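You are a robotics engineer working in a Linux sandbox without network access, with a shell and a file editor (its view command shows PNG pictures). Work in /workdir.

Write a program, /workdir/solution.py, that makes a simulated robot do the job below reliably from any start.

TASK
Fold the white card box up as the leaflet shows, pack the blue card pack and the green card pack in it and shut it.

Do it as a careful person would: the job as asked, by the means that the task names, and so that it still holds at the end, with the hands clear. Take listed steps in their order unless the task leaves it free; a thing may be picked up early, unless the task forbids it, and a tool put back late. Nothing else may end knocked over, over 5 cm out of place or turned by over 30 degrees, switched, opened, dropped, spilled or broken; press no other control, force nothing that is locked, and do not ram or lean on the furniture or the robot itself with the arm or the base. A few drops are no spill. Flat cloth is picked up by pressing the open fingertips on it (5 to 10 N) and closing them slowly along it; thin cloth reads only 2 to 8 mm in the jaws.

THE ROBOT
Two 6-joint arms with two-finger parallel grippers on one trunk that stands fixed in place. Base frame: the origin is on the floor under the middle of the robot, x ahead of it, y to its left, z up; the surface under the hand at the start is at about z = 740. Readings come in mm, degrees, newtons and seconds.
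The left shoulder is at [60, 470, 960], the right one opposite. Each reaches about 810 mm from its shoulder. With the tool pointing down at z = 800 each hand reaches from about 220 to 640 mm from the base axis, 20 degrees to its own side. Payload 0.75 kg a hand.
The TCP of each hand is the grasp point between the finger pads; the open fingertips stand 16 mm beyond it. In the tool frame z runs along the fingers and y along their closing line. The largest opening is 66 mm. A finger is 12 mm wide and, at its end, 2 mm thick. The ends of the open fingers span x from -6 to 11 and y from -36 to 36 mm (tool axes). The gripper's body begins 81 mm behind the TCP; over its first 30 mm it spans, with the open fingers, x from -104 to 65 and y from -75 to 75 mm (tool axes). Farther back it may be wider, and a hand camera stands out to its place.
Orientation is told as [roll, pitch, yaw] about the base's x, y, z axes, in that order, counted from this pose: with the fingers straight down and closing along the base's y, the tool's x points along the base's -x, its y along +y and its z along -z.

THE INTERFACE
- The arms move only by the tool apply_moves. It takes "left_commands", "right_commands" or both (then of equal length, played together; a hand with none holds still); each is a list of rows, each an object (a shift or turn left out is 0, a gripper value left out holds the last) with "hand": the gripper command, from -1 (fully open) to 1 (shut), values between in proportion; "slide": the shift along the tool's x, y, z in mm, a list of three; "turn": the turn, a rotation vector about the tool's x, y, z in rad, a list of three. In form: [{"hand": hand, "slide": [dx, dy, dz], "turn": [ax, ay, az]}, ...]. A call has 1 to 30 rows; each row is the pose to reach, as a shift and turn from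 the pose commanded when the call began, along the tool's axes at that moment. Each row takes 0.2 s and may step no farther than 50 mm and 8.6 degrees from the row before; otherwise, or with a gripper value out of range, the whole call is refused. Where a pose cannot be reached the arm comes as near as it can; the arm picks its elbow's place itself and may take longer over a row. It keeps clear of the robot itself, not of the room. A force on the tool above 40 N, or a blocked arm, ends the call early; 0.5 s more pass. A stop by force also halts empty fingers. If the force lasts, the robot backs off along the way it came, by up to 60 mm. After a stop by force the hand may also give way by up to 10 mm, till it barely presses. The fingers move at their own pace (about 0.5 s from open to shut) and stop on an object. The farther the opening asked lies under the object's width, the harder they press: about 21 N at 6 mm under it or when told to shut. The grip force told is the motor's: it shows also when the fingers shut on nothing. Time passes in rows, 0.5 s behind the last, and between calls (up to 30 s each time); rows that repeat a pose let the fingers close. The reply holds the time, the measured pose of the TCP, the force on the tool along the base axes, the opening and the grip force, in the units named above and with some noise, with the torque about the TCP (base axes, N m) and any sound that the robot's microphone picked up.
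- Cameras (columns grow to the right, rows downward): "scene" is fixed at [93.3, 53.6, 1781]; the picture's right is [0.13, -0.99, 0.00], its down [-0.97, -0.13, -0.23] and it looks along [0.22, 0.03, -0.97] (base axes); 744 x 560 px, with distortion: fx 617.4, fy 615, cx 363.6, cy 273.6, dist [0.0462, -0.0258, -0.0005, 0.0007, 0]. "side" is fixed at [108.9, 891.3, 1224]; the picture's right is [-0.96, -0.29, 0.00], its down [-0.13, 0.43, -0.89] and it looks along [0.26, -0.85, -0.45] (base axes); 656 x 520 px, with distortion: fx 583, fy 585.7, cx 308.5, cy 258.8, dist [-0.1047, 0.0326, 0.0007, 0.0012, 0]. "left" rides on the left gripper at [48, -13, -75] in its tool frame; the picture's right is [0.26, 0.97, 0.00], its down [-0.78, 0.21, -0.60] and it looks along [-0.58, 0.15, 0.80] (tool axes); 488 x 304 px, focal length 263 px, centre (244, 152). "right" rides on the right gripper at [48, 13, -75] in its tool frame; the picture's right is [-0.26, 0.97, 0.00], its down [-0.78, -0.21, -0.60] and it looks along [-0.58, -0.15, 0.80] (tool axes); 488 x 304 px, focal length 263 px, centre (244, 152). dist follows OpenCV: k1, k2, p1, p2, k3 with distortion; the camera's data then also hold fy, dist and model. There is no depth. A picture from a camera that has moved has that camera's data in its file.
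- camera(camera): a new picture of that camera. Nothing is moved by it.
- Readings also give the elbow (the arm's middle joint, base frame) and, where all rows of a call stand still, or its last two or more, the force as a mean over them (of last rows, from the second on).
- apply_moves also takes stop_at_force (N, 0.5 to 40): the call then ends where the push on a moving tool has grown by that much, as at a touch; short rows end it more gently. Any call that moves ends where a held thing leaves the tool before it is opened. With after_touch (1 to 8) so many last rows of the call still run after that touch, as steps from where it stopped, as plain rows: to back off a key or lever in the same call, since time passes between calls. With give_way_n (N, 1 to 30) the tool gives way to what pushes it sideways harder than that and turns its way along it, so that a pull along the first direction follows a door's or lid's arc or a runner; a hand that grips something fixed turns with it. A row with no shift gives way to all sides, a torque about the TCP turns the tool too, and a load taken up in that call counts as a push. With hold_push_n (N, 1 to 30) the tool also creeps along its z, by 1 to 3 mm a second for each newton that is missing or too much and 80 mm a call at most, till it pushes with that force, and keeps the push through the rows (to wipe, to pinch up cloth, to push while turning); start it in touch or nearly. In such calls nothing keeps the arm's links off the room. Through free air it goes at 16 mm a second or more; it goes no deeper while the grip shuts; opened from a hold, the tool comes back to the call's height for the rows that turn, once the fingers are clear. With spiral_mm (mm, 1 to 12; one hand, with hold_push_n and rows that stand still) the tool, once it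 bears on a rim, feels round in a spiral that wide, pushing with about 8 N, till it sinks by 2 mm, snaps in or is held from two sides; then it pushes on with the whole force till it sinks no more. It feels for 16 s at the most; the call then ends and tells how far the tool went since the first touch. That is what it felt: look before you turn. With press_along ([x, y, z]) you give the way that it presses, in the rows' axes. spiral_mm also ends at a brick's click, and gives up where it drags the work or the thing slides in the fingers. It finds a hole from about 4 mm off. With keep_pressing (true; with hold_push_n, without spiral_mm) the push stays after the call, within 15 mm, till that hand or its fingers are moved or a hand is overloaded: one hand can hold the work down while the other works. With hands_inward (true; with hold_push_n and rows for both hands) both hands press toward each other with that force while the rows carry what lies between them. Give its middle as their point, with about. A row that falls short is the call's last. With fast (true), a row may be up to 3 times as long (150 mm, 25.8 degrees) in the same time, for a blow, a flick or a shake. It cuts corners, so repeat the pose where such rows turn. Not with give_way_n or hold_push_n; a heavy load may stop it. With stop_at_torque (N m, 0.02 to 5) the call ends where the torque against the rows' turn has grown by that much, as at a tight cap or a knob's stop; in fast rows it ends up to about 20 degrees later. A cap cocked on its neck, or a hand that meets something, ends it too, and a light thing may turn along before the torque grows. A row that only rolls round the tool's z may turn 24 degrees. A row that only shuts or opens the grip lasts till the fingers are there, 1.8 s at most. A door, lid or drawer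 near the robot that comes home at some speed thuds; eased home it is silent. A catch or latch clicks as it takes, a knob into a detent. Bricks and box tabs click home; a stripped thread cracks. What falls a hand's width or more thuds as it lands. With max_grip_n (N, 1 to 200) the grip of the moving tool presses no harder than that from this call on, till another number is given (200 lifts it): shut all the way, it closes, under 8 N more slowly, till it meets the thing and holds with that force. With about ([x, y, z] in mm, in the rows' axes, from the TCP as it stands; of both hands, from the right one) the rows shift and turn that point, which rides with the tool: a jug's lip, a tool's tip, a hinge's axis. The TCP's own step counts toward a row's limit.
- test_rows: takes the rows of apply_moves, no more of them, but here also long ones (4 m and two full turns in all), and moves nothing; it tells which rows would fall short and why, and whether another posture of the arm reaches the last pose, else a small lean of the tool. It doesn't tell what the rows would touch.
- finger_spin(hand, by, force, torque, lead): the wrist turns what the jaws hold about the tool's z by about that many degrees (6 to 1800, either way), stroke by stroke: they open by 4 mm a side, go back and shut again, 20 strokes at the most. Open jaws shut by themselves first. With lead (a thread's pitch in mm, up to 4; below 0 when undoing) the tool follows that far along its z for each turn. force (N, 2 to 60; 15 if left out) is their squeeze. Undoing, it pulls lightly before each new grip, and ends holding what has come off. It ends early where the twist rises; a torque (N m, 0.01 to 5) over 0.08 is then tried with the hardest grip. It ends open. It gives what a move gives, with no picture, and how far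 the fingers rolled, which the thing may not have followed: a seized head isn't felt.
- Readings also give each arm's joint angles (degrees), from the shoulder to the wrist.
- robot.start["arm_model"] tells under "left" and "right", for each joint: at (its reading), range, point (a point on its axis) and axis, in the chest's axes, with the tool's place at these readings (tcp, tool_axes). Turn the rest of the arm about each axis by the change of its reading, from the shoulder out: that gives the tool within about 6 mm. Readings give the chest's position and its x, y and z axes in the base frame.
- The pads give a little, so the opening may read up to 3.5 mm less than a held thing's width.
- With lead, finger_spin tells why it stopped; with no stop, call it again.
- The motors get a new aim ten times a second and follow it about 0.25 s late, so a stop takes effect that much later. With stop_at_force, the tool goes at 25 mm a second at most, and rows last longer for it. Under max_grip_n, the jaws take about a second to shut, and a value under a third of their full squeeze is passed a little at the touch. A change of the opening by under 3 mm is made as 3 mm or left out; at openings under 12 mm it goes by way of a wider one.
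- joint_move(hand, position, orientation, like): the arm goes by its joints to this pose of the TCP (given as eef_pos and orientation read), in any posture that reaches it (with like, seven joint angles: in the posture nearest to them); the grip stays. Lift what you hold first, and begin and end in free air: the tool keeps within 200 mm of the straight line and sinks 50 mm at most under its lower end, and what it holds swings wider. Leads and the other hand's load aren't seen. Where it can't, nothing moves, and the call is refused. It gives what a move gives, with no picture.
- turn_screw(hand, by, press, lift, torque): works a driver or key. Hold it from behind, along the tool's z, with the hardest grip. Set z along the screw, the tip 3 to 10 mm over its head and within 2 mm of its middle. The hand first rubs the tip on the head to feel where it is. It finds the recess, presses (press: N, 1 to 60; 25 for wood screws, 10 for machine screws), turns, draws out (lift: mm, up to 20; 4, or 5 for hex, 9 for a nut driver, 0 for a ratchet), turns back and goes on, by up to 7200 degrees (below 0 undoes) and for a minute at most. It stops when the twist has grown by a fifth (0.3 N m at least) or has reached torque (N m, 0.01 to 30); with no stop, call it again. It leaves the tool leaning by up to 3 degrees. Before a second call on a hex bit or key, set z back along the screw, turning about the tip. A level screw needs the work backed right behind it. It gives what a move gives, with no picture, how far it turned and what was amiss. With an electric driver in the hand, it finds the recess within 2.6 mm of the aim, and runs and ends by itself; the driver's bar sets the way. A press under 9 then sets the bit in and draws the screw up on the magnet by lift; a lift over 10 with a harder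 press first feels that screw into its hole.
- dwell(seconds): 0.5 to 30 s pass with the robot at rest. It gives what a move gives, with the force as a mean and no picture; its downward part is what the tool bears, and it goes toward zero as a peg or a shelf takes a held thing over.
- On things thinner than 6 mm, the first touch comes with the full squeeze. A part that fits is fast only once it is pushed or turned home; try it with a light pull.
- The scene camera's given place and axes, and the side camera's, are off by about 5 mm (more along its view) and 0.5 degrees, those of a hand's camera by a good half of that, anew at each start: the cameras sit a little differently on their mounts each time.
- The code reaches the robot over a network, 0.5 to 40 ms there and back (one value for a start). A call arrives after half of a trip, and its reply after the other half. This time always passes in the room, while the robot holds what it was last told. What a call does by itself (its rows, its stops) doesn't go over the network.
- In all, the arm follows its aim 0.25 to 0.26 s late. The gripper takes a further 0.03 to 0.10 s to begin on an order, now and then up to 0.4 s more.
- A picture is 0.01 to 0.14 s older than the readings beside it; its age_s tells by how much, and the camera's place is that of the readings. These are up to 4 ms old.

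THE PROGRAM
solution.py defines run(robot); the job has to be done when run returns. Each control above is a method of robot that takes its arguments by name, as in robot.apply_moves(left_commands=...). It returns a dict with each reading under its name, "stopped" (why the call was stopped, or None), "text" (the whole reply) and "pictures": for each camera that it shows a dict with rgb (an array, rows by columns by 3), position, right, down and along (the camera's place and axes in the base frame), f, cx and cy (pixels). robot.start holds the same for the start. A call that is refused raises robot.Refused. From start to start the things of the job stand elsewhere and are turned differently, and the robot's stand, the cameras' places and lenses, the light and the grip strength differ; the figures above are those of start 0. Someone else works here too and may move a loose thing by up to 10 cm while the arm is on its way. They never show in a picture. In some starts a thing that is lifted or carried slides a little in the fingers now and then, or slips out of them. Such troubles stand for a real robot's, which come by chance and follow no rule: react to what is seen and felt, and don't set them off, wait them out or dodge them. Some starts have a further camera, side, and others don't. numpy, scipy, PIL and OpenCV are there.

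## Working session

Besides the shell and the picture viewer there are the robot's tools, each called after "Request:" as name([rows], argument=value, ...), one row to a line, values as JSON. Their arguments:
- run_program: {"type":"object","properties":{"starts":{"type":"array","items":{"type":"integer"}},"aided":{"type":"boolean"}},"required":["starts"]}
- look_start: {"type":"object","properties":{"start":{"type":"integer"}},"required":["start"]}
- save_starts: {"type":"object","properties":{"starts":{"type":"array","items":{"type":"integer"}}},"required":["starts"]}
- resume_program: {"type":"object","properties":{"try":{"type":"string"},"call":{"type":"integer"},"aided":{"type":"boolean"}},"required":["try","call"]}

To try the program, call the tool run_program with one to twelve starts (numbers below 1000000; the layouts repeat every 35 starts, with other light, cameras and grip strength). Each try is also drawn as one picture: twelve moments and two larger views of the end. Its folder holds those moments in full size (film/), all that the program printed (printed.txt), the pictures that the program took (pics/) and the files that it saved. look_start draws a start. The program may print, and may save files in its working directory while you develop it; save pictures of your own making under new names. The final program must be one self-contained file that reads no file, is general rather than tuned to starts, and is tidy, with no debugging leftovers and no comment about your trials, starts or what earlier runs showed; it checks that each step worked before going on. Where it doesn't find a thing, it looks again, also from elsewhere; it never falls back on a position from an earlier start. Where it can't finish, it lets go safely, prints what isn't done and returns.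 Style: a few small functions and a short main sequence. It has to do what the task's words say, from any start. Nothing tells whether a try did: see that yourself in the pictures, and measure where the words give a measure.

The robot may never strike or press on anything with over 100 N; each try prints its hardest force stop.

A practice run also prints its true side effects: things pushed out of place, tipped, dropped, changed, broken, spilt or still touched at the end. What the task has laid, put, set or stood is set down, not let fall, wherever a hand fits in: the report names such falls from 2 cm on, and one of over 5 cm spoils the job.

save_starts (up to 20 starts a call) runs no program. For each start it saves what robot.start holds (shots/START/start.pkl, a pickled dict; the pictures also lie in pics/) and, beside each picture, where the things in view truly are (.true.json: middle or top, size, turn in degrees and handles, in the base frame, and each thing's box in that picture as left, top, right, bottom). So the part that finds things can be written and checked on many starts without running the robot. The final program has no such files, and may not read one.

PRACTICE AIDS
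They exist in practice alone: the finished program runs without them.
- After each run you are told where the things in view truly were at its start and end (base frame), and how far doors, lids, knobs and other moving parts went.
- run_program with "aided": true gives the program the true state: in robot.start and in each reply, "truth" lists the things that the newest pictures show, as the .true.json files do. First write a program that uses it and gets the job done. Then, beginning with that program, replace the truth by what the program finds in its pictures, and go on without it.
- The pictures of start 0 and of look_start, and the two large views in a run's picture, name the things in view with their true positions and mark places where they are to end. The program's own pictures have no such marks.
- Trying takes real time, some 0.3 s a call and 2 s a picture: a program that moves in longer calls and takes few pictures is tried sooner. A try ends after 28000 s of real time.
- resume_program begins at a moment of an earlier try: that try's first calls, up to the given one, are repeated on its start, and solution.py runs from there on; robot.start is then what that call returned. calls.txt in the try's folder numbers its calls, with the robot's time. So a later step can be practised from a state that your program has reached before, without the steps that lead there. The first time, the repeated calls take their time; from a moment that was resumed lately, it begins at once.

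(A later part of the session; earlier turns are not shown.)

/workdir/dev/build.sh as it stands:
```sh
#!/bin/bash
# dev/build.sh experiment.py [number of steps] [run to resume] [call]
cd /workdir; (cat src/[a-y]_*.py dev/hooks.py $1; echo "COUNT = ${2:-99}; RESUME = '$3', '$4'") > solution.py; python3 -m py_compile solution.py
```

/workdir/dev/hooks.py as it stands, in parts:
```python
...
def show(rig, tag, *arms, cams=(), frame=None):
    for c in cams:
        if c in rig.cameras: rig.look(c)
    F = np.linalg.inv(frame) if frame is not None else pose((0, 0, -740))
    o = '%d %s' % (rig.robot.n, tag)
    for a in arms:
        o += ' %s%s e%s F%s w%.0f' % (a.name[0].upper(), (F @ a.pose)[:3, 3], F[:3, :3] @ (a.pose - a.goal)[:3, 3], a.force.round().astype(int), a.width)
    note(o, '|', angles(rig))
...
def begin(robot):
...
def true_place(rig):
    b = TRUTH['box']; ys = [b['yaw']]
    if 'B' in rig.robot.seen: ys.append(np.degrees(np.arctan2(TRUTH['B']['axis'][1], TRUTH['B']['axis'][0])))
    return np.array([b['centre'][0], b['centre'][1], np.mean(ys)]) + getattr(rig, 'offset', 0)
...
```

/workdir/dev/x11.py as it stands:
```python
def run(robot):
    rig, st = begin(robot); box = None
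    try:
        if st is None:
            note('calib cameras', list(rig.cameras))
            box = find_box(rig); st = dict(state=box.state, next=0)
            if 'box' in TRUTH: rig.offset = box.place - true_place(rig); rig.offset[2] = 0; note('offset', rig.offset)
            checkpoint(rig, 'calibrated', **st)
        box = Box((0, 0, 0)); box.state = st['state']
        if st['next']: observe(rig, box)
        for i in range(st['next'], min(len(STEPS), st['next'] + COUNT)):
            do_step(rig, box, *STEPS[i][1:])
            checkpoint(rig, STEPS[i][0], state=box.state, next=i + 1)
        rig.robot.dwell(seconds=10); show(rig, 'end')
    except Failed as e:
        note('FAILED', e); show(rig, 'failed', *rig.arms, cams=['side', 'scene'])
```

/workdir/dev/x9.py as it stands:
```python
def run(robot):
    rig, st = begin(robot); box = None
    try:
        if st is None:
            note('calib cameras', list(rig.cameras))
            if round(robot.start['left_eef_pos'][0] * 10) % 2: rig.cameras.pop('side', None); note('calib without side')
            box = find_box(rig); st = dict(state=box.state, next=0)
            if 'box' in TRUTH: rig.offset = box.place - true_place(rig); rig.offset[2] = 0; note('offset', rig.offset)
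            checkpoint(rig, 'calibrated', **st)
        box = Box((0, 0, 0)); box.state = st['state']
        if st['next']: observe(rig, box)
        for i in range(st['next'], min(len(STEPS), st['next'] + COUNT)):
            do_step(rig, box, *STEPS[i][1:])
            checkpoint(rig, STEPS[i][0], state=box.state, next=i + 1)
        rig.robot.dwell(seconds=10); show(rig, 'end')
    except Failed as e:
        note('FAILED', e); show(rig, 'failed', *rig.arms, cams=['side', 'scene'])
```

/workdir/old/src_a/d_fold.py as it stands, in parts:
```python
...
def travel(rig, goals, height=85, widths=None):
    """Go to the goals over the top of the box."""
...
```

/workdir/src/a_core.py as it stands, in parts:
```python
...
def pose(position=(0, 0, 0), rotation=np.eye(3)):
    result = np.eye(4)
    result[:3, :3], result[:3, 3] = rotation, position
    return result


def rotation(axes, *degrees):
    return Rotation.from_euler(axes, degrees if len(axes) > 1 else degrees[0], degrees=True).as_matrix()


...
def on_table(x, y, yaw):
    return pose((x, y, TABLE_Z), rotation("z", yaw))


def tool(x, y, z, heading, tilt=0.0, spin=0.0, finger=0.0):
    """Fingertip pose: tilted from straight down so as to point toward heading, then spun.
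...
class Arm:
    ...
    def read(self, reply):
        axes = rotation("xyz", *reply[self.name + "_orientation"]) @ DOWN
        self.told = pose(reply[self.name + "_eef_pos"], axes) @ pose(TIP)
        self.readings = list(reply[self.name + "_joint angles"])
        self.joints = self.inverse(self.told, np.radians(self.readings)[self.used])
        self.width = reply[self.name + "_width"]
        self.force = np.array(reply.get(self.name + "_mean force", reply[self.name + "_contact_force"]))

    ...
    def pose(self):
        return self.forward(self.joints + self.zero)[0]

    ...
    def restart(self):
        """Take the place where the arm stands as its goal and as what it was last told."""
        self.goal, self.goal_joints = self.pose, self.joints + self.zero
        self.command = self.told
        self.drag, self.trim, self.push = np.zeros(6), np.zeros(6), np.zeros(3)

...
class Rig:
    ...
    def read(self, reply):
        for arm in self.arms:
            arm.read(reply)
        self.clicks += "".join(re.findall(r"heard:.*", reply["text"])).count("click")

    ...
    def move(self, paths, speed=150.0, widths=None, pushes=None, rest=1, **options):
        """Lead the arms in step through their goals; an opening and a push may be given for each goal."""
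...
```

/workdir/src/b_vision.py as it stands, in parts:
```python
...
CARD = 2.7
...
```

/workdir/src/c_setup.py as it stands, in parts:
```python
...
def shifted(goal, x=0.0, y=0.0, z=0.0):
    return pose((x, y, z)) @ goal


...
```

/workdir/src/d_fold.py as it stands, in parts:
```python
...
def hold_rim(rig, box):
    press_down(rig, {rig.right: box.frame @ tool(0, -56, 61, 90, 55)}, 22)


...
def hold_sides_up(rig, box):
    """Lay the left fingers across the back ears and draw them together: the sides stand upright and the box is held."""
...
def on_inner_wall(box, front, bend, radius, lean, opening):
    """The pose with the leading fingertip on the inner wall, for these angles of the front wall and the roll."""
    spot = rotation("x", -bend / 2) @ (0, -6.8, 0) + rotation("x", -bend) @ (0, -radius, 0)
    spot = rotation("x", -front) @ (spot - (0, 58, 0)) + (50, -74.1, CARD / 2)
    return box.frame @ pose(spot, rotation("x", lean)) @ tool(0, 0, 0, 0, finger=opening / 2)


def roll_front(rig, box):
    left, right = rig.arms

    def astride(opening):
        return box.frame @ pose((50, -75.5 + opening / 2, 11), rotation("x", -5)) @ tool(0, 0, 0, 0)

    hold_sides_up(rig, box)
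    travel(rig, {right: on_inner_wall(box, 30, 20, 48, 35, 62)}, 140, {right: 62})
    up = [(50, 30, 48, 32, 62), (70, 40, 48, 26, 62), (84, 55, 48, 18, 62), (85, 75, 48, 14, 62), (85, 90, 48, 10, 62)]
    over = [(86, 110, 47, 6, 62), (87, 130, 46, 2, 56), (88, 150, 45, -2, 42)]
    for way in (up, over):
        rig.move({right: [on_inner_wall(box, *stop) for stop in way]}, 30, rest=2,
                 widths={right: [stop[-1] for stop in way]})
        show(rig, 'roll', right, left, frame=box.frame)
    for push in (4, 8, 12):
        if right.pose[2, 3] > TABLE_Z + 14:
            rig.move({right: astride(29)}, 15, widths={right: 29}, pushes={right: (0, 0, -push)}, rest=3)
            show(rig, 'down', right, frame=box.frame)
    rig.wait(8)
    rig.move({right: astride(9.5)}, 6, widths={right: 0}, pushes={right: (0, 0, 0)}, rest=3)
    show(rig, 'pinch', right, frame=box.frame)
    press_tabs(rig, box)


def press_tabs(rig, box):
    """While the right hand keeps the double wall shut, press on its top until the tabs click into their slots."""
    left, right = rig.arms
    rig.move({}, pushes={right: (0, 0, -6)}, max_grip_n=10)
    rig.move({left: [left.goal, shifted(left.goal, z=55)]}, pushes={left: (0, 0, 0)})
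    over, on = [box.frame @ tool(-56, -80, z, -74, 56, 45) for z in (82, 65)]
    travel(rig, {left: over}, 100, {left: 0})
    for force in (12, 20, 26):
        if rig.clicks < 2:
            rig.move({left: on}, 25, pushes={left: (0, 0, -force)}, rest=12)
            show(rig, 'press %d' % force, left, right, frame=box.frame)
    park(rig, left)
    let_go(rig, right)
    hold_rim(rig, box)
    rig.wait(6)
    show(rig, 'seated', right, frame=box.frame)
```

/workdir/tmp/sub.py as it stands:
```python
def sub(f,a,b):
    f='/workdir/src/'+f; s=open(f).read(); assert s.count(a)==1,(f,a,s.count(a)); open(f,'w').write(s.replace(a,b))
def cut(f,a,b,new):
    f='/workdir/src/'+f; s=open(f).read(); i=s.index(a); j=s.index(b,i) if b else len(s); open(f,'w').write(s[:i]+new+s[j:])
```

```bash
cd /workdir && cat runs/068_start209/log.txt | cut -c1-300 | head -30; ls runs/068_start209/pics | tail -8; python3 - <<'Q'
import cv2,glob,numpy as np
P=lambda n: cv2.imread(sorted(glob.glob(f'runs/068_start209/pics/*_{n}.png'))[-1])
cv2.imwrite('tmp/a.png',np.vstack([cv2.resize(P(n),None,fx=2,fy=2,interpolation=cv2.INTER_CUBIC) for n in ('left','right')]))
Q
for r in $(grep -l "press 26" runs/06[0-7]*/log.txt); do dev/log.sh $(basename $(dirname $r)) 'pinch|press [0-9]|seated|heard' | grep -v checkp; done | cut -c1-220 | head -90
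```

```text
resumed ('067_start209', '200')
204 now L[-56.1 -78.1  63.4] e[0. 0. 0.] F[ 0 -1 27] w0 R[ 50.2 -71.   11.5] e[0. 0. 0.] F[ 1  2 -5] w9 | box[366 -17 743] 3 t1 SF=88 SN=88 eFF=90 eNF=90 eFB=86 eNB=89 F=90 rim=70 in=110
t: 546.6
left_eef_pos: [323.6, -75.5, 814.6]
left_orientation: [-46.2, -34.3, -6.9]
left_contact_force: [-0.4, -1.2, 26.3]
left_mean force: [-0.06, -0.9, 27.05]
left_moment: [-0.21, 0.11, 0.04]
left_width: 0.0
left_gripper_force: 25.6
left_joint angles: [62.6, 40.4, 0.0, 97.0, 158.5, 13.3, -115.8]
left_elbow: [170.0, 257.0, 1149.9]
right_eef_pos: [423.4, -87.7, 768.8]
right_orientation: [-6.1, 0.9, 1.0]
right_contact_force: [1.3, 2.7, -4.5]
right_mean force: [1.15, 2.16, -4.73]
right_moment: [0.12, -0.04, -0.05]
right_width: 9.1
right_gripper_force: 12.0
right_joint angles: [47.8, 52.4, 0.0, 63.1, -3.8, 69.7, 48.1]
right_elbow: [244.0, -267.1, 1096.0]
left joints allow a turn about the tool's z of: [60.0, -180.0]
chest position: [-0.4, 0.1, 960.0]
chest axes: [[1.0, 0.0, 0.0002], [0.0, 1.0, 0.0], [-0.0002, 0.0, 1.0]]
248_side.json
248_side.png
249_scene.json
249_scene.png
250_left.json
250_left.png
251_right.json
251_right.png
===== runs/060_start67
209 pinch R[ 51.7 -71.6 11.7] e[ 1.7 -0.8 0.7] F[ 4 3 -1] w9 | box[349 -13 742] 0 t0 SF=90 SN=91 eFF=90 eNF=90 eFB=89 eNB=91 F=90 rim=70 in=110
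213 press 12 L[-57.4 -77.8 61.5] e[-1.4 2.2 -3.5] F[-2 4 15] w0 R[ 51.4 -72.2 11. ] e[ 1.4 -1.4 0. ] F[ 2 1 -3] w9 | rim=76 in=104
214 press 20 L[-57.2 -77.7 61.3] e[-1.2 2.3 -3.7] F[-1 3 21] w0 R[ 51.7 -72.5 11.1] e[ 1.7 -1.8 0.1] F[ 2 1 -4] w9 | rim=78 in=102
215 press 26 L[-57. -77.7 61.2] e[-1. 2.3 -3.8] F[-1 3 26] w0 R[ 51.7 -72.7 11. ] e[ 1.7 -2. 0. ] F[ 2 1 -4] w9 | 
 !! call 219 ['heard: click, click']
220 seated R[ -0.7 -55.7 59.9] e[-0.7 0.3 -1.1] F[-1 0 22] w66 | box[348 -15 742] 0 t0 rim=94 in=85
===== runs/060_start76
176 pinch R[ 46.8 -65.1 10.5] e[-3.2 5.6 -0.5] F[ 3 5 -2] w8 | box[369 -3 745] 2 t3 SF=88 SN=92 eFF=90 eNF=90 eFB=88 eNB=86 F=90 rim=67 in=113 B=3
180 press 12 L[-57.6 -80.1 66.3] e[-1.6 -0.1 1.3] F[-2 4 17] w0 R[ 47.4 -71. 8.5] e[-2.6 -0.2 -2.5] F[ 2 3 -3] w9 | box[371 -8 745] 1 t2 eNB=83
181 press 20 L[-57.5 -80.3 66.1] e[-1.5 -0.3 1.1] F[-2 3 22] w0 R[ 47.5 -71.3 8.4] e[-2.5 -0.5 -2.6] F[-1 0 -4] w9 | rim=69 in=111
 !! call 182 ['heard: click, click']
182 press 26 L[-57.7 -79.4 64.8] e[-1.7 0.6 -0.2] F[-1 0 26] w0 R[ 47.5 -71.4 8.4] e[-2.5 -0.6 -2.6] F[-1 0 -4] w9 | rim=80 in=100
187 seated R[ -0.7 -53.5 60.2] e[-0.7 2.5 -0.8] F[-1 -1 24] w66 | box[372 -9 741] 1 t0 eFB=86 rim=91 in=89
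===== runs/062_start92
240 pinch R[ 52. -70.7 11.7] e[2. 0. 0.7] F[ 4 5 -2] w8 | box[361 -10 743] 3 t1 SF=88 SN=89 eFF=90 eNF=90 eFB=88 eNB=91 F=90 rim=68 in=112
244 press 12 L[-57.9 -80.2 64.3] e[-1.9 -0.2 -0.7] F[-3 5 17] w0 R[ 49.7 -73.9 8.2] e[-0.3 -3.1 -2.8] F[ 2 2 -4] w10 | box[360 -12 743] 2 t1 eFB=86 rim=72 in=108
245 press 20 L[-57.7 -80.2 64. ] e[-1.7 -0.2 -1. ] F[-1 3 22] w0 R[ 49.8 -74. 8.2] e[-0.2 -3.3 -2.8] F[ 2 1 -5] w10 | rim=76 in=105
 !! call 246 ['heard: click, click']
246 press 26 L[-57.8 -79.8 63.3] e[-1.8 0.2 -1.7] F[-2 3 28] w0 R[ 49.9 -74.1 8.2] e[-0.1 -3.4 -2.8] F[ 3 2 -5] w10 | rim=81 in=100
251 seated R[ -0.5 -55.6 60.5] e[-0.5 0.4 -0.5] F[-1 1 22] w66 | rim=86 in=94
===== runs/062_start99
206 pinch R[ 51.3 -70. 12.6] e[1.3 0.7 1.6] F[ 5 5 -2] w9 | box[361 -11 742] 1 t1 SF=90 SN=90 eFF=90 eNF=90 eFB=90 eNB=92 F=90 rim=70 in=110
210 press 12 L[-57.9 -78.7 62.6] e[-1.9 1.3 -2.4] F[-3 6 16] w0 R[ 51. -73. 11.3] e[ 1. -2.2 0.3] F[ 1 0 -4] w9 | box[362 -13 743] 0 t1 eFB=88 eNB=90 rim=76 in=104
211 press 20 L[-57.7 -78.6 62.3] e[-1.7 1.4 -2.7] F[-2 4 23] w0 R[ 51.1 -73.2 11.2] e[ 1.1 -2.4 0.2] F[ 1 0 -4] w9 | rim=78 in=102
212 press 26 L[-57.4 -78.5 62.1] e[-1.4 1.5 -2.9] F[-1 3 28] w0 R[ 51.1 -73.2 11.2] e[ 1.1 -2.4 0.2] F[ 1 -1 -5] w9 | 
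 !! call 213 ['heard: click, click']
217 seated R[ 0.9 -55. 60.6] e[ 0.9 1. -0.4] F[ 0 1 21] w66 | box[362 -12 741] 0 t0 rim=92 in=87
===== runs/063_start117
194 pinch R[ 48.1 -67.9 10.7] e[-1.9 2.8 -0.3] F[ 5 7 -3] w8 | box[376 -15 744] 3 t2 SF=88 SN=89 eFF=90 eNF=90 eFB=92 eNB=96 F=90 rim=71 in=109 B=2
198 press 12 L[-56.8 -79.5 63. ] e[-0.8 0.5 -2. ] F[-2 3 15] w0 R[ 47. -72.9 7.1] e[-3. -2.1 -3.9] F[ 1 2 -4] w9 | box[377 -18 742] 2 t0 eFB=87 eNB=90 rim=73 in=107
199 press 20 L[-56.5 -79.5 62.6] e[-0.5 0.5 -2.4] F[-1 1 20] w0 R[ 47.1 -73.1 7. ] e[-2.9 -2.3 -4. ] F[ 1 1 -5] w9 | rim=76 in=104
 !! call 200 ['heard: click, click']
200 press 26 L[-55.9 -79.2 62.1] e[ 0.1 0.8 -2.9] F[-1 1 25] w0 R[ 47.1 -73.1 7. ] e[-2.9 -2.3 -4. ] F[ 1 1 -5] w9 | rim=80 in=100
205 seated R[ -0.7 -55.7 61.4] e[-0.7 0.3 0.4] F[-2 0 23] w66 | rim=87 in=92
===== runs/063_start127
191 pinch R[ 49.9 -68.5 11.7] e[-0.1 2.3 0.7] F[ 5 8 -3] w9 | box[357 -8 743] 2 t1 SF=89 SN=90 eFF=90 eNF=90 eFB=93 eNB=94 F=90 rim=69 in=111
195 press 12 L[-56.8 -79.6 65.6] e[-0.8 0.4 0.6] F[-2 4 15] w0 R[ 49.5 -71.3 10.6] e[-0.5 -0.5 -0.4] F[ 1 1 -3] w9 | box[357 -10 743] 1 t1 eFB=88 eNB=90 rim=72 in=108
196 press 20 L[-56.7 -79.5 65.2] e[-0.7 0.5 0.2] F[ 0 2 21] w0 R[ 49.5 -71.4 10.6] e[-0.5 -0.6 -0.4] F[ 2 1 -4] w9 | rim=76 in=104
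 !! call 197 ['heard: click, click']
197 press 26 L[-56.9 -79.2 64.5] e[-0.9 0.8 -0.5] F[-2 3 30] w0 R[ 49.5 -71.7 10.4] e[-0.5 -0.9 -0.6] F[ 2 2 -5] w9 | rim=80 in=100
202 seated R[ -0.8 -55.9 60.5] e[-0.8 0.1 -0.5] F[-2 0 24] w66 | rim=92 in=87
===== runs/063_start139
199 pinch R[ 50.9 -70.5 10.4] e[ 0.9 0.3 -0.6] F[ 4 4 -2] w8 | box[362 -16 743] 1 t1 SF=88 SN=88 eFF=90 eNF=90 eFB=91 eNB=92 F=90 rim=69 in=111
203 press 12 L[-57.1 -79. 62.9] e[-1.1 1. -2.1] F[-2 4 16] w0 R[ 50.6 -74.4 7.5] e[ 0.6 -3.7 -3.5] F[ 3 3 -4] w10 | box[363 -18 742] 0 t1 eFB=88 eNB=90 rim=73 in=107
204 press 20 L[-57. -78.9 62.5] e[-1. 1.1 -2.5] F[-2 4 21] w0 R[ 50.6 -74.5 7.5] e[ 0.6 -3.8 -3.5] F[ 4 3 -3] w10 | rim=76 in=105
 !! call 205 ['heard: click, click']
205 press 26 L[-57. -78.6 61.9] e[-1. 1.4 -3.1] F[-1 1 26] w0 R[ 50.6 -74.6 7.5] e[ 0.6 -3.9 -3.5] F[ 4 3 -3] w9 | rim=80 in=100
210 seated R[ -0.9 -55.3 60.7] e[-0.9 0.7 -0.3] F[-1 0 23] w66 | rim=83 in=96
===== runs/064_start141
199 pinch R[ 50.8 -69.3 11.1] e[0.8 1.4 0.1] F[ 5 6 -3] w8 | box[369 -15 743] 2 t1 SF=88 SN=88 eFF=90 eNF=90 eFB=93 eNB=94 F=90 rim=68 in=112
203 press 12 L[-57.2 -79.2 63.7] e[-1.2 0.8 -1.3] F[-1 3 15] w0 R[ 49.6 -73.6 7.7] e[-0.4 -2.8 -3.3] F[ 3 3 -4] w9 | box[370 -17 742] 1 t0 eFB=89 eNB=89 rim=71 in=109
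204 press 20 L[-56.9 -79.4 63.2] e[-0.9 0.6 -1.8] F[-2 3 21] w0 R[ 49.6 -73.8 7.6] e[-0.4 -3. -3.4] F[ 3 3 -3] w9 | rim=74 in=106
 !! call 205 ['heard: click, click']
205 press 26 L[-56.9 -79.2 62.5] e[-0.9 0.8 -2.5] F[-1 1 29] w0 R[ 49.7 -73.8 7.6] e[-0.3 -3. -3.4] F[ 3 3 -2] w9 | rim=80 in=101
210 seated R[ -0.2 -54.5 59.9] e[-0.2 1.5 -1.1] F[ 0 1 22] w66 | rim=82 in=97
===== runs/064_start143
193 pinch R[ 47.9 -67. 11. ] e[-2.1 3.8 0. ] F[ 4 6 -2] w9 | box[379 -14 744] 2 t2 SF=88 SN=92 eFF=90 eNF=90 eFB=86 eNB=83 F=90 rim=68 in=112 B=2
197 press 12 L[-58.5 -79.3 63.2] e[-2.5 0.7 -1.8] F[-2 3 15] w0 R[ 47.8 -70.3 10.1] e[-2.2 0.4 -0.9] F[ 0 1 -3] w9 | box[379 -17 744] 2 t2 eFB=84 eNB=81
198 press 20 L[-58.2 -79.5 63. ] e[-2.2 0.5 -2. ] F[-1 1 20] w0 R[ 47.9 -70.3 10.1] e[-2.1 0.4 -0.9] F[ 1 1 -3] w9 | 
199 press 26 L[-58. -78.9 62.1] e[-2. 1.1 -2.9] F[-1 0 30] w0 R[ 47.9 -70.5 10.2] e[-2.1 0.3 -0.8] F[ 0 2 -4] w9 | rim=73 in=107
 !! call 203 ['heard: click, click']
204 seated R[ -0.8 -54.5 61.5] e[-0.8 1.5 0.5] F[-1 1 23] w65 | box[380 -18 742] 2 t0 SN=89 rim=83 in=96
===== runs/064_start145
197 pinch R[ 54.2 -66.2 20.1] e[4.2 4.6 9.1] F[ 3 3 -3] w8 | box[372 -11 747] 2 t4 SF=91 SN=90 eFF=90 eNF=90 eFB=94 eNB=94 F=90 rim=70 in=110 B=4
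201 press 12 L[-58.9 -79.9 63.1] e[-2.9 0.1 -1.9] F[-1 1 8] w0 R[ 52. -67.7 17.8] e[2. 3.1 6.8] F[ 4 4 -3] w9 | box[373 -9 747] 0 t4 eFB=88 eNB=89 rim=74 in=106 B=1
202 press 20 L[-58.6 -79.7 62.3] e[-2.6 0.3 -2.7] F[-1 0 17] w0 R[ 52. -67.9 17.6] e[2. 2.9 6.6] F[ 4 4 -4] w9 | rim=79 in=101
203 press 26 L[-58.8 -79.4 62.1] e[-2.8 0.6 -2.9] F[ 0 -4 23] w0 R[ 51.5 -67.9 17.5] e[1.5 2.9 6.5] F[ 3 4 -4] w9 | 
 !! call 204 ['heard: click, click']
208 seated R[ 0.6 -54.2 62. ] e[0.6 1.8 1. ] F[ 0 1 15] w66 | box[372 -11 742] -1 t0 rim=83 in=96
===== runs/067_start209
211 pinch R[ 52.5 -70.5 12.3] e[2.5 0.3 1.3] F[ 4 5 -2] w8 | box[370 -13 744] 0 t2 SF=88 SN=92 eFF=90 eNF=90 eFB=87 eNB=80 F=90 rim=68 in=112 B=2
215 press 12 L[-60.4 -81.2 63.3] e[-4.4 -1.2 -1.7] F[-2 5 16] w0 R[ 50.9 -72.1 11.2] e[ 0.9 -1.3 0.2] F[ 2 1 -3] w10 | 
216 press 20 L[-60.2 -80.9 63.1] e[-4.2 -0.9 -1.9] F[-2 1 22] w0 R[ 51. -72.3 11.2] e[ 1. -1.5 0.2] F[ 1 1 -4] w9 | rim=70 in=110
 !! call 217 ['heard: click, click']
217 press 26 L[-60.2 -79.9 62.2] e[-4.2 0.1 -2.8] F[-1 0 26] w0 R[ 51. -72.3 11.2] e[ 1. -1.5 0.2] F[ 1 1 -4] w9 | rim=80 in=100
222 seated R[ -0.7 -54.8 60.7] e[-0.7 1.2 -0.3] F[-1 0 22] w66 | box[369 -15 742] -1 t0 rim=89 in=90
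```

View /workdir/tmp/a.png

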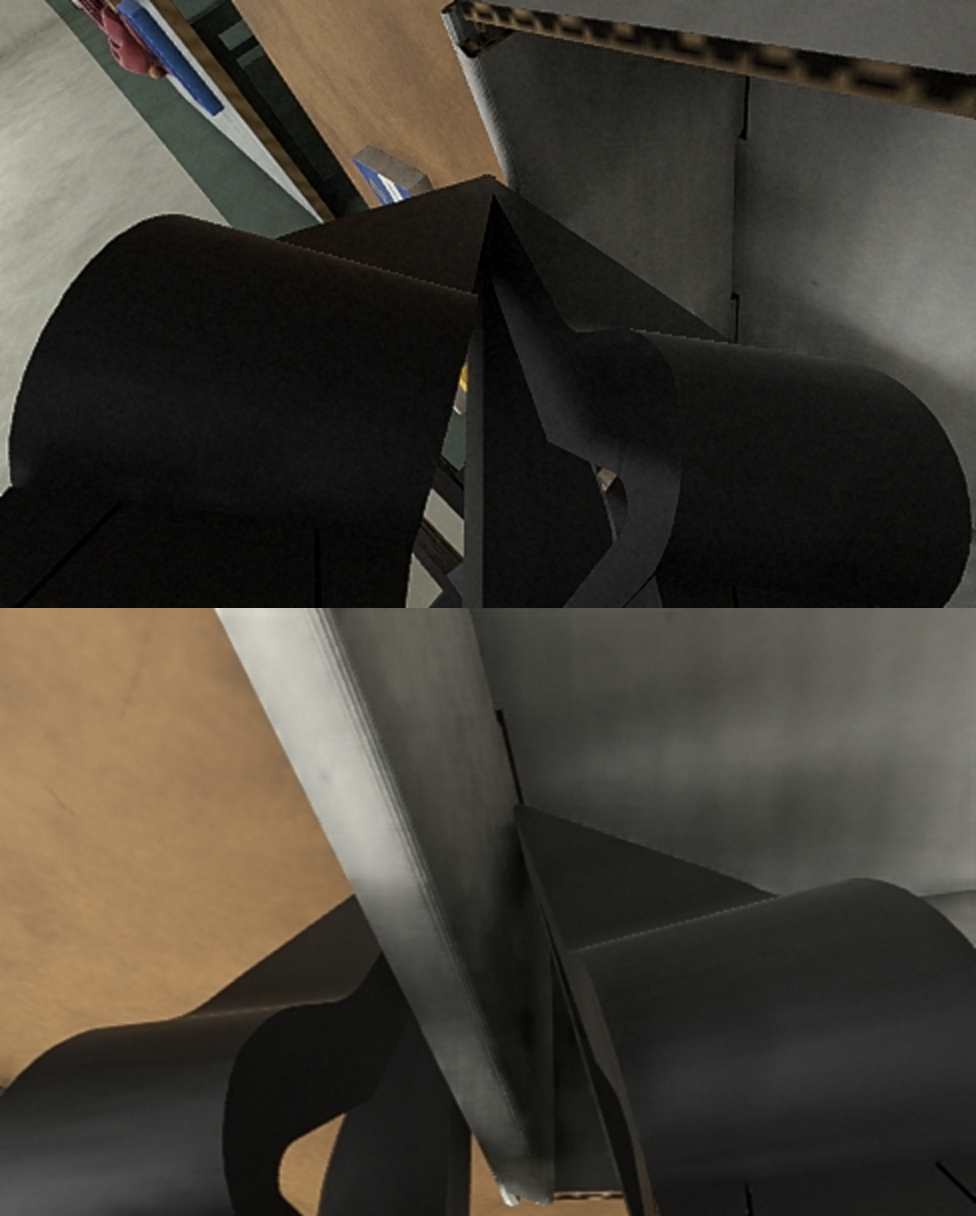

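```bash
cd /workdir && cat > dev/x12.py <<'Q'
def run(robot):
    rig, st = begin(robot)
    for a in rig.arms: a.restart()
    for g in (8, 6, 4, 3, 2):
        r = rig.robot.apply_moves(right_commands=[{"hand": 1}] * 8, max_grip_n=g); rig.read(r)
        show(rig, 'grip %d %.1f %.1f' % (g, r['right_gripper_force'], r['right_width']), *rig.arms, frame=on_table(*true_place(rig)))
Q
dev/build.sh dev/x12.py 2 067_start209 200
```

```text
(no output)
```

Request:
resume_program(try="066_start209", call=205, aided=true)

```text
start 209: the program ran to its end; ended at 557 s after 5 calls; force stops 0; side effects: order box front is still touched; order box inner is still touched; order box roll is still touched; picture: runs/069_start209/film.png
truly, at the start (base frame, mm): white card box middle [400.0, 32.0, 741.0], turned 18.0 degrees; blue card pack middle [364.0, -252.0, 748.0], turned 95.0 degrees; white card box inside top [399.0, 34.0, 743.0], turned 18.0 degrees; green card pack middle [346.0, 419.0, 748.0], turned -106.0 degrees; white card box lid middle [337.0, 223.0, 741.0], turned to -0.0 degrees (shut 90.0, open 0.0); white card box right lid wing middle [434.0, 259.0, 741.0], turned to 0.0 degrees (shut 90.0, open 0.0); white card box back wall middle [368.0, 130.0, 741.0], turned to -0.0 degrees (shut 90.0, open 0.0); white card box lid flap middle [307.0, 312.0, 741.0], turned to -0.0 degrees (shut 90.0, open 0.0); white card box left lid wing middle [237.0, 194.0, 741.0], turned to 0.0 degrees (shut 90.0, open 0.0); white card box right back ear middle [478.0, 164.0, 741.0], turned to 0.0 degrees (shut 90.0, open 0.0); white card box left front ear middle [322.0, -99.0, 741.0], turned to -0.0 degrees (shut 90.0, open 0.0); white card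 box left back ear middle [259.0, 91.0, 741.0], turned to 0.0 degrees (shut 90.0, open 0.0); white card box left side middle [290.0, -4.0, 741.0], turned to -0.0 degrees (shut 90.0, open 0.0); white card box right side middle [510.0, 69.0, 741.0], turned to -0.0 degrees (shut 90.0, open 0.0); white card box front wall middle [432.0, -66.0, 741.0], turned to -0.0 degrees (shut 90.0, open 0.0); white card box wall top middle [443.0, -96.0, 741.0], turned to -0.0 degrees (shut 90.0, open 0.0)
truly, at the end (base frame, mm): white card box middle [366.0, -17.0, 742.0], turned 2.0 degrees; blue card pack middle [480.0, -341.0, 748.0], turned 95.0 degrees; white card box inside top [366.0, -16.0, 744.0], turned 2.0 degrees; green card pack middle [339.0, 524.0, 748.0], turned -105.0 degrees; white card box left front ear middle [311.0, -90.0, 771.0], turned to 90.0 degrees (shut 90.0, open 0.0); white card box front wall middle [368.0, -91.0, 771.0], turned to 90.4 degrees (shut 90.0, open 0.0); white card box inner wall middle [368.0, -85.0, 773.0], turned to 100.8 degrees (shut 90.0, open 0.0); white card box wall top middle [368.0, -87.0, 801.0], turned to 79.5 degrees (shut 90.0, open 0.0); white card box right side middle [452.0, -14.0, 772.0], turned to 88.8 degrees (shut 90.0, open 0.0); white card box left side middle [278.0, -21.0, 771.0], turned to 88.8 degrees (shut 90.0, open 0.0); white card box right back ear middle [420.0, 58.0, 772.0], turned to 86.3 degrees (shut 90.0, open 0.0); white card box left back ear middle [305.0, 51.0, 771.0], turned to 89.4 degrees (shut 90.0, open 0.0); white card box back wall middle [361.0, 86.0, 742.0], turned to 0.1 degrees (shut 90.0, open 0.0); white card box lid middle [357.0, 184.0, 742.0], turned to -0.0 degrees (shut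 90.0, open 0.0); white card box right lid wing middle [461.0, 192.0, 743.0], turned to 0.1 degrees (shut 90.0, open 0.0); white card box left lid wing middle [253.0, 183.0, 742.0], turned to 0.1 degrees (shut 90.0, open 0.0)
truly, parts that move: white card box lid turns from 90 (shut) to 0 (open) degrees: -0 at the start, -0 to -0 on the way, -0 at the end; white card box right lid wing turns from 90 (shut) to 0 (open) degrees: 0 at the start, 0 to 0.1 on the way, 0.1 at the end; white card box back wall turns from 90 (shut) to 0 (open) degrees: -0 at the start, -0 to 0.2 on the way, 0.1 at the end; white card box lid flap turns from 90 (shut) to 0 (open) degrees: -0 at the start, -0 to -0 on the way, -0 at the end; white card box left lid wing turns from 90 (shut) to 0 (open) degrees: 0 at the start, 0 to 0.1 on the way, 0.1 at the end; white card box right back ear turns from 90 (shut) to 0 (open) degrees: 0 at the start, 0 to 86.3 on the way, 86.3 at the end; white card box left front ear turns from 90 (shut) to 0 (open) degrees: -0 at the start, -0 to 90 on the way, 90 at the end; white card box left back ear turns from 90 (shut) to 0 (open) degrees: 0 at the start, 0 to 89.4 on the way, 89.4 at the end
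```

```bash
cd /workdir && dev/log.sh 209 'grip|!!' | cut -c1-250
```

```text
===== runs/069_start209
201 grip 8 7.9 9.4 L[-54.9 -78.5 62.9] e[ 0.1 0.3 -0.5] F[ 1 -3 23] w0 R[ 51. -70.5 10.6] e[-0.2 -0.2 -0.9] F[ 3 4 -3] w9 | box[366 -17 742] 2 t1 SF=88 SN=88 eNF=90 eFB=86 eNB=89 F=90 rim=74 in=106
202 grip 6 7.9 9.4 L[-54.9 -78.6 62.4] e[ 0.1 0.2 -1. ] F[ 0 -2 23] w0 R[ 50.7 -70.8 10.4] e[-0.4 -0.4 -1.1] F[ 3 4 -4] w9 | rim=77 in=103
 !! call 203 ['heard: click, click']
203 grip 4 3.9 9.6 L[-55. -78.5 62.1] e[ 0. 0.4 -1.3] F[ 0 -1 24] w0 R[ 50.7 -70.8 10.4] e[-0.4 -0.4 -1.1] F[ 1 2 -4] w10 | rim=80 in=101
204 grip 3 4.4 9.6 L[-55. -78.4 62.1] e[ 0. 0.5 -1.3] F[-1 0 24] w0 R[ 50.7 -70.8 10.4] e[-0.4 -0.4 -1.1] F[ 0 2 -5] w10 | 
205 grip 2 4.2 9.6 L[-55. -78.4 62.1] e[ 0. 0.5 -1.3] F[ 0 0 24] w0 R[ 50.7 -70.8 10.4] e[-0.4 -0.4 -1.1] F[ 0 1 -4] w10 | 
checkpoints least fit 0
```

```bash
cd /workdir && python3 - <<'Q'
exec(open('tmp/sub.py').read())
sub('d_fold.py','''    for force in (12, 20, 26):
        if rig.clicks < 2:
            rig.move({left: on}, 25, pushes={left: (0, 0, -force)}, rest=12)
''','''    for force, grip in ((14, 8), (22, 4), (28, 4)):  # the grip's friction keeps the inner wall from sinking
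        if rig.clicks < 2:
            rig.move({left: on}, 25, pushes={left: (0, 0, -force)}, rest=4)
            rig.move({right: right.goal}, rest=12, max_grip_n=grip)
''')
cut('d_fold.py','''def roll_front(rig, box):''','''    for push in (4, 8, 12):''','''def behind_front(box, front, lean):
    """The pose with the trailing fingertip on the outside of the front wall."""
    spot = rotation("x", -front) @ (0, -45, -3) + (50, -74.1, CARD / 2)
    return box.frame @ pose(spot, rotation("x", lean)) @ tool(0, 0, 0, 0, finger=-31)


def roll_front(rig, box):
    left, right = rig.arms

    def astride(opening):
        return box.frame @ pose((50, -75.5 + opening / 2, 11), rotation("x", -5)) @ tool(0, 0, 0, 0)

    if box.state["rim"] + box.state["inner"] < 70:
        up = [on_inner_wall(box, front, bend, 48, lean, 62) for front, bend, lean in (
            (30, 20, 35), (50, 30, 32), (70, 40, 26), (84, 55, 18), (85, 75, 14), (85, 90, 10))]
    else:  # rolled before and sprung open again, the inner wall lies over the ears
        up = [behind_front(box, front, lean) for front, lean in ((22, 45), (45, 45), (65, 36), (85, 25))]
    over = [(86, 110, 47, 6, 62), (87, 130, 46, 2, 56), (88, 150, 45, -2, 42)]
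    hold_sides_up(rig, box)
    travel(rig, {right: shifted(up[0], y=-20)}, 140, {right: 62})
    rig.move({right: up}, 30, rest=2)
    show(rig, 'roll', right, left, frame=box.frame)
    rig.move({right: [on_inner_wall(box, *stop) for stop in over]}, 30, {right: [stop[-1] for stop in over]}, rest=2)
    show(rig, 'roll', right, left, frame=box.frame)
''')
Q
cat tmp/sub.py; sed -n '/^def behind_front/,/^def press_tabs/p' src/d_fold.py; sed "s/if st\['next'\]: observe(rig, box)/observe(rig, box, {k: v[1] for k, v in STEPS[st['next']][2].items()})/" dev/x11.py > dev/x13.py; dev/build.sh dev/x13.py 1 067_start209 200
```

```text
def sub(f,a,b):
    f='/workdir/src/'+f; s=open(f).read(); assert s.count(a)==1,(f,a,s.count(a)); open(f,'w').write(s.replace(a,b))
def cut(f,a,b,new):
    f='/workdir/src/'+f; s=open(f).read(); i=s.index(a); j=s.index(b,i) if b else len(s); open(f,'w').write(s[:i]+new+s[j:])
def behind_front(box, front, lean):
    """The pose with the trailing fingertip on the outside of the front wall."""
    spot = rotation("x", -front) @ (0, -45, -3) + (50, -74.1, CARD / 2)
    return box.frame @ pose(spot, rotation("x", lean)) @ tool(0, 0, 0, 0, finger=-31)


def roll_front(rig, box):
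    left, right = rig.arms

    def astride(opening):
        return box.frame @ pose((50, -75.5 + opening / 2, 11), rotation("x", -5)) @ tool(0, 0, 0, 0)

    if box.state["rim"] + box.state["inner"] < 70:
        up = [on_inner_wall(box, front, bend, 48, lean, 62) for front, bend, lean in (
            (30, 20, 35), (50, 30, 32), (70, 40, 26), (84, 55, 18), (85, 75, 14), (85, 90, 10))]
    else:  # rolled before and sprung open again, the inner wall lies over the ears
        up = [behind_front(box, front, lean) for front, lean in ((22, 45), (45, 45), (65, 36), (85, 25))]
    over = [(86, 110, 47, 6, 62), (87, 130, 46, 2, 56), (88, 150, 45, -2, 42)]
    hold_sides_up(rig, box)
    travel(rig, {right: shifted(up[0], y=-20)}, 140, {right: 62})
    rig.move({right: up}, 30, rest=2)
    show(rig, 'roll', right, left, frame=box.frame)
    rig.move({right: [on_inner_wall(box, *stop) for stop in over]}, 30, {right: [stop[-1] for stop in over]}, rest=2)
    show(rig, 'roll', right, left, frame=box.frame)
    for push in (4, 8, 12):
        if right.pose[2, 3] > TABLE_Z + 14:
            rig.move({right: astride(29)}, 15, widths={right: 29}, pushes={right: (0, 0, -push)}, rest=3)
            show(rig, 'down', right, frame=box.frame)
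    rig.wait(8)
    rig.move({right: astride(9.5)}, 6, widths={right: 0}, pushes={right: (0, 0, 0)}, rest=3)
    show(rig, 'pinch', right, frame=box.frame)
    press_tabs(rig, box)


def press_tabs(rig, box):
```

```bash
cd /workdir && python3 - <<'Q'
exec(open('tmp/sub.py').read())
sub('d_fold.py','def behind_front(box, front, lean):','def behind_front(box, front, radius, lean):')
sub('d_fold.py','(0, -45, -3) + (50, -74.1, CARD / 2)','(0, -radius, -3) + (50, -74.1, CARD / 2)')
sub('d_fold.py','[behind_front(box, front, lean) for front, lean in ((22, 45), (45, 45), (65, 36), (85, 25))]','[behind_front(box, *stop) for stop in ((32, 66, 45), (48, 48, 45), (65, 48, 36), (85, 48, 25))]')
sub('d_fold.py','{right: shifted(up[0], y=-20)}','{right: up[0]}')
Q
dev/build.sh dev/x13.py 1 067_start209 200
```

```text
(no output)
```

Request:
resume_program(try="066_start209", call=213, aided=true)

```text
start 209: the program ran to its end; ended at 671 s after 33 calls; force stops 0; side effects: none; picture: runs/070_start209/film.png
truly, at the start (base frame, mm): white card box middle [400.0, 32.0, 741.0], turned 18.0 degrees; blue card pack middle [364.0, -252.0, 748.0], turned 95.0 degrees; white card box inside top [399.0, 34.0, 743.0], turned 18.0 degrees; green card pack middle [346.0, 419.0, 748.0], turned -106.0 degrees; white card box lid middle [337.0, 223.0, 741.0], turned to -0.0 degrees (shut 90.0, open 0.0); white card box right lid wing middle [434.0, 259.0, 741.0], turned to 0.0 degrees (shut 90.0, open 0.0); white card box back wall middle [368.0, 130.0, 741.0], turned to -0.0 degrees (shut 90.0, open 0.0); white card box lid flap middle [307.0, 312.0, 741.0], turned to -0.0 degrees (shut 90.0, open 0.0); white card box left lid wing middle [237.0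, 194.0, 741.0], turned to 0.0 degrees (shut 90.0, open 0.0); white card box right back ear middle [478.0, 164.0, 741.0], turned to 0.0 degrees (shut 90.0, open 0.0); white card box left front ear middle [322.0, -99.0, 741.0], turned to -0.0 degrees (shut 90.0, open 0.0); white card box left back ear middle [259.0, 91.0, 741.0], turned to 0.0 degrees (shut 90.0, open 0.0); white card box left side middle [290.0, -4.0, 741.0], turned to -0.0 degrees (shut 90.0, open 0.0); white card box right side middle [510.0, 69.0, 741.0], turned to -0.0 degrees (shut 90.0, open 0.0); white card box front wall middle [432.0, -66.0, 741.0], turned to -0.0 degrees (shut 90.0, open 0.0); white card box wall top middle [443.0, -96.0, 741.0], turned to -0.0 degrees (shut 90.0, open 0.0)
truly, at the end (base frame, mm): white card box middle [366.0, -11.0, 742.0], turned 3.0 degrees; blue card pack middle [480.0, -341.0, 748.0], turned 95.0 degrees; white card box inside top [366.0, -10.0, 743.0], turned 3.0 degrees; green card pack middle [339.0, 524.0, 748.0], turned -105.0 degrees; white card box lid flap middle [350.0, 283.0, 742.0], turned to 0.0 degrees (shut 90.0, open 0.0); white card box right lid wing middle [459.0, 198.0, 742.0], turned to 0.1 degrees (shut 90.0, open 0.0); white card box lid middle [355.0, 190.0, 741.0], turned to 0.0 degrees (shut 90.0, open 0.0); white card box left lid wing middle [251.0, 187.0, 742.0], turned to 0.3 degrees (shut 90.0, open 0.0); white card box wall top middle [370.0, -82.0, 800.0], turned to 80.2 degrees (shut 90.0, open 0.0); white card box front wall middle [370.0, -86.0, 771.0], turned to 89.6 degrees (shut 90.0, open 0.0); corner carton middle [760.0, -455.0, 762.0], turned -94.0 degrees; white card box left front ear middle [312.0, -85.0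, 771.0], turned to 89.6 degrees (shut 90.0, open 0.0); white card box inner wall middle [369.0, -79.0, 772.0], turned to 99.0 degrees (shut 90.0, open 0.0); wax tin middle [760.0, -350.0, 767.0], turned -79.0 degrees
truly, parts that move: white card box lid turns from 90 (shut) to 0 (open) degrees: -0 at the start, -0.2 to 0.1 on the way, 0 at the end; white card box right lid wing turns from 90 (shut) to 0 (open) degrees: 0 at the start, 0 to 0.1 on the way, 0.1 at the end; white card box back wall turns from 90 (shut) to 0 (open) degrees: -0 at the start, -1.3 to 2.6 on the way, -0 at the end; white card box lid flap turns from 90 (shut) to 0 (open) degrees: -0 at the start, -0 to -0 on the way, 0 at the end; white card box left lid wing turns from 90 (shut) to 0 (open) degrees: 0 at the start, 0 to 0.3 on the way, 0.3 at the end; white card box right back ear turns from 90 (shut) to 0 (open) degrees: 0 at the start, 0 to 93.3 on the way, 87.4 at the end; white card box left front ear turns from 90 (shut) to 0 (open) degrees: -0 at the start, -0 to 102.4 on the way, 89.6 at the end; white card box left back ear turns from 90 (shut) to 0 (open) degrees: 0 at the start, 0 to 95.5 on the way, 89.4 at the end
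```

```bash
cd /workdir && dev/log.sh 209 '.' | cut -c1-250 | head -70
```

```text
===== runs/070_start209
resumed ('067_start209', '200')
205 [366.2 -5.3 4.3] err[1.4 1.1 0.3] SF:83 SN:83 eFF:86/86 eNF:94/89 eFB:89 eNB:90 F:48/52 rim:66/40 in:44/71
205 pack blue [ 482. -335. 96.] err[2.2 2.4 1. ]
205 pack green [334. 524. 75.] err[-4.8 -3.6 0. ]
207 resting L[-0.1 22.9 53.4] e[-0.1 -4.1 3.4] F[-3 2 12] w65 | box[366 -10 741] 4 t0 SF=82 SN=85 eFF=86 eNF=89 eFB=93 eNB=96 F=52 rim=40 in=71
208 drawn L[-0.6 23.9 48.1] e[-0.6 -3.1 4.1] F[-3 2 13] w47 | SF=88 SN=90
210 pressed L[-0.5 26.7 49.1] e[-0.5 -0.3 1.1] F[ 2 -3 11] w51 | SF=86 SN=88 eFB=88 eNB=92
212 roll R[ 51.8 -56.5 60.9] e[ 1.8 -3.3 -1.1] F[-4 -4 0] w62 L[-0.3 27. 49.1] e[-0.3 0. 1.1] F[ 0 -1 12] w51 | eFF=88 F=79
213 roll R[ 50.2 -64. 25.9] e[0.2 2.7 2. ] F[-3 -3 2] w42 L[-0.3 28.1 48.4] e[-0.3 1.1 0.4] F[ 1 -1 10] w50 | SF=89 eFB=86 eNB=90 F=87 rim=49 in=97
214 down R[ 49.4 -63.7 6.4] e[-0.6 -2.7 -4.6] F[-4 -5 2] w29 | eFF=90 F=89 rim=56 in=104
216 pinch R[ 50. -69.5 10.3] e[ 0. 1.2 -0.7] F[ 5 7 -3] w9 | box[365 -8 745] 4 t3 eFB=92 eNB=95 rim=60 in=119 B=3
221 press 14 L[-58.9 -80.2 64.1] e[-2.9 -0.2 -0.9] F[-2 4 18] w0 R[ 48.3 -73.1 7.9] e[-1.7 -2.3 -3.1] F[ 1 1 -5] w10 | box[365 -10 745] 3 t2 eFB=87 eNB=89 rim=67 in=113
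 !! call 223 ['heard: click, click']
223 press 22 L[-58.5 -79.4 62.5] e[-2.5 0.6 -2.5] F[-1 1 22] w0 R[ 47.9 -73.6 7.1] e[-2.1 -2.8 -3.9] F[ 4 4 -5] w10 | box[365 -10 743] 3 t1 rim=80 in=100
228 seated R[ 0.5 -55.3 60.8] e[ 0.5 0.7 -0.2] F[-1 0 22] w66 | 
231 [365.5 -7.5 3.5] err[-0.3 -0.1 0.5] SF:89 SN:92 eFF:78/90 F:88/90 rim:93/80 in:96/99
231 [366.3 -8.2 3.5] err[ 0.5 -0.8 0.5] eFF:90/90 rim:93/80 in:87/99
233 end | 
checkpoints 232 least fit 1.01
```

```bash
cd /workdir && python3 - <<'Q'
exec(open('tmp/sub.py').read())
sub('d_fold.py','tool(0, -56, 61, 90, 55)}, 22)','tool(0, -56, 61, 90, 55)}, 28)')
Q
dev/build.sh dev/x13.py 2 067_start209 200
```

```text
(no output)
```

Request:
resume_program(try="066_start209", call=213, aided=true)

```text
start 209: the program ran to its end; ended at 726 s after 53 calls; force stops 0; side effects: none; picture: runs/071_start209/film.png
truly, at the start (base frame, mm): white card box middle [400.0, 32.0, 741.0], turned 18.0 degrees; blue card pack middle [364.0, -252.0, 748.0], turned 95.0 degrees; white card box inside top [399.0, 34.0, 743.0], turned 18.0 degrees; green card pack middle [346.0, 419.0, 748.0], turned -106.0 degrees; white card box lid middle [337.0, 223.0, 741.0], turned to -0.0 degrees (shut 90.0, open 0.0); white card box right lid wing middle [434.0, 259.0, 741.0], turned to 0.0 degrees (shut 90.0, open 0.0); white card box back wall middle [368.0, 130.0, 741.0], turned to -0.0 degrees (shut 90.0, open 0.0); white card box lid flap middle [307.0, 312.0, 741.0], turned to -0.0 degrees (shut 90.0, open 0.0); white card box left lid wing middle [237.0, 194.0, 741.0], turned to 0.0 degrees (shut 90.0, open 0.0); white card box right back ear middle [478.0, 164.0, 741.0], turned to 0.0 degrees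 (shut 90.0, open 0.0); white card box left front ear middle [322.0, -99.0, 741.0], turned to -0.0 degrees (shut 90.0, open 0.0); white card box left back ear middle [259.0, 91.0, 741.0], turned to 0.0 degrees (shut 90.0, open 0.0); white card box left side middle [290.0, -4.0, 741.0], turned to -0.0 degrees (shut 90.0, open 0.0); white card box right side middle [510.0, 69.0, 741.0], turned to -0.0 degrees (shut 90.0, open 0.0); white card box front wall middle [432.0, -66.0, 741.0], turned to -0.0 degrees (shut 90.0, open 0.0); white card box wall top middle [443.0, -96.0, 741.0], turned to -0.0 degrees (shut 90.0, open 0.0)
truly, at the end (base frame, mm): white card box middle [367.0, -12.0, 742.0], turned 2.0 degrees; blue card pack middle [480.0, -341.0, 748.0], turned 95.0 degrees; white card box inside top [367.0, -10.0, 743.0], turned 2.0 degrees; green card pack middle [339.0, 524.0, 748.0], turned -105.0 degrees; white card box lid flap middle [356.0, 283.0, 742.0], turned to 0.0 degrees (shut 90.0, open 0.0); white card box lid middle [360.0, 189.0, 741.0], turned to 0.0 degrees (shut 90.0, open 0.0); white card box right lid wing middle [464.0, 197.0, 742.0], turned to 0.1 degrees (shut 90.0, open 0.0); white card box left lid wing middle [256.0, 189.0, 742.0], turned to 0.3 degrees (shut 90.0, open 0.0); white card box wall top middle [370.0, -83.0, 799.0], turned to 93.1 degrees (shut 90.0, open 0.0); white card box front wall middle [370.0, -86.0, 771.0], turned to 89.5 degrees (shut 90.0, open 0.0); corner carton middle [760.0, -455.0, 762.0], turned -94.0 degrees; white card box inner wall middle [370.0, -79.0, 771.0], turned to 86.2 degrees (shut 90.0, open 0.0); wax tin middle [760.0, -350.0, 767.0], turned -79.0 degrees
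truly, parts that move: white card box lid turns from 90 (shut) to 0 (open) degrees: -0 at the start, -0 to 0.3 on the way, 0 at the end; white card box right lid wing turns from 90 (shut) to 0 (open) degrees: 0 at the start, 0 to 0.1 on the way, 0.1 at the end; white card box back wall turns from 90 (shut) to 0 (open) degrees: -0 at the start, -0.9 to 2.4 on the way, -0 at the end; white card box lid flap turns from 90 (shut) to 0 (open) degrees: -0 at the start, -0 to -0 on the way, 0 at the end; white card box left lid wing turns from 90 (shut) to 0 (open) degrees: 0 at the start, 0 to 0.3 on the way, 0.3 at the end; white card box right back ear turns from 90 (shut) to 0 (open) degrees: 0 at the start, 0 to 172 on the way, 92.8 at the end; white card box left front ear turns from 90 (shut) to 0 (open) degrees: -0 at the start, -0 to 90 on the way, 89.6 at the end; white card box left back ear turns from 90 (shut) to 0 (open) degrees: 0 at the start, 0 to 172 on the way, 94.1 at the end
```

```bash
cd /workdir && dev/log.sh 209 '.' 215 300 | cut -c1-250 | head -70
```

```text
===== runs/071_start209
216 pinch R[ 49.8 -69.6 10.3] e[-0.2 1.1 -0.7] F[ 5 7 -3] w9 | box[366 -8 745] 4 t2 SF=89 SN=89 eFF=90 eNF=90 eFB=90 eNB=94 F=90 rim=61 in=119 B=2
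221 press 14 L[-59.9 -80.2 64.1] e[-3.9 -0.2 -0.9] F[-2 4 18] w0 R[ 48.9 -72.6 9.3] e[-1.1 -1.9 -1.7] F[ 2 2 -4] w10 | box[367 -9 745] 2 t2 eFB=87 eNB=89 rim=67 in=113
 !! call 222 ['heard: click, click']
223 press 22 L[-59.7 -79.4 62.4] e[-3.7 0.6 -2.6] F[-2 2 23] w0 R[ 48.7 -73. 9.2] e[-1.3 -2.3 -1.8] F[ 2 1 -5] w10 | rim=80 in=100
228 seated R[ 0.4 -55.5 59.8] e[ 0.4 0.5 -1.2] F[ 0 1 26] w66 | box[368 -11 742] 2 t0 rim=90 in=90
231 [366.8 -7.4 2.7] err[0. 1. 0.7] SF:90 SN:92 eFF:78/90 F:87/90 rim:94/89 in:96/90
231 [366.9 -8.8 2.7] err[ 0.1 -0.5 0.7] eFF:90/90 in:87/90
237 ear L[78.7 30.1 16.9] e[8.8 2.5 4.9] F[-5 4 2] w0 | eFB=172 rim=94 in=86
244 ear L[-77.2 25. 13.8] e[-13.6 -5.5 0.5] F[0 4 1] w0 | eFB=93 eNB=172
251 [366.9 -8.6 2.5] err[ 0.1 -0.2 0.5]
253 end | 
checkpoints 232 252 least fit 1.01
```

```bash
cd /workdir && dev/build.sh dev/x9.py
```

```text
(no output)
```

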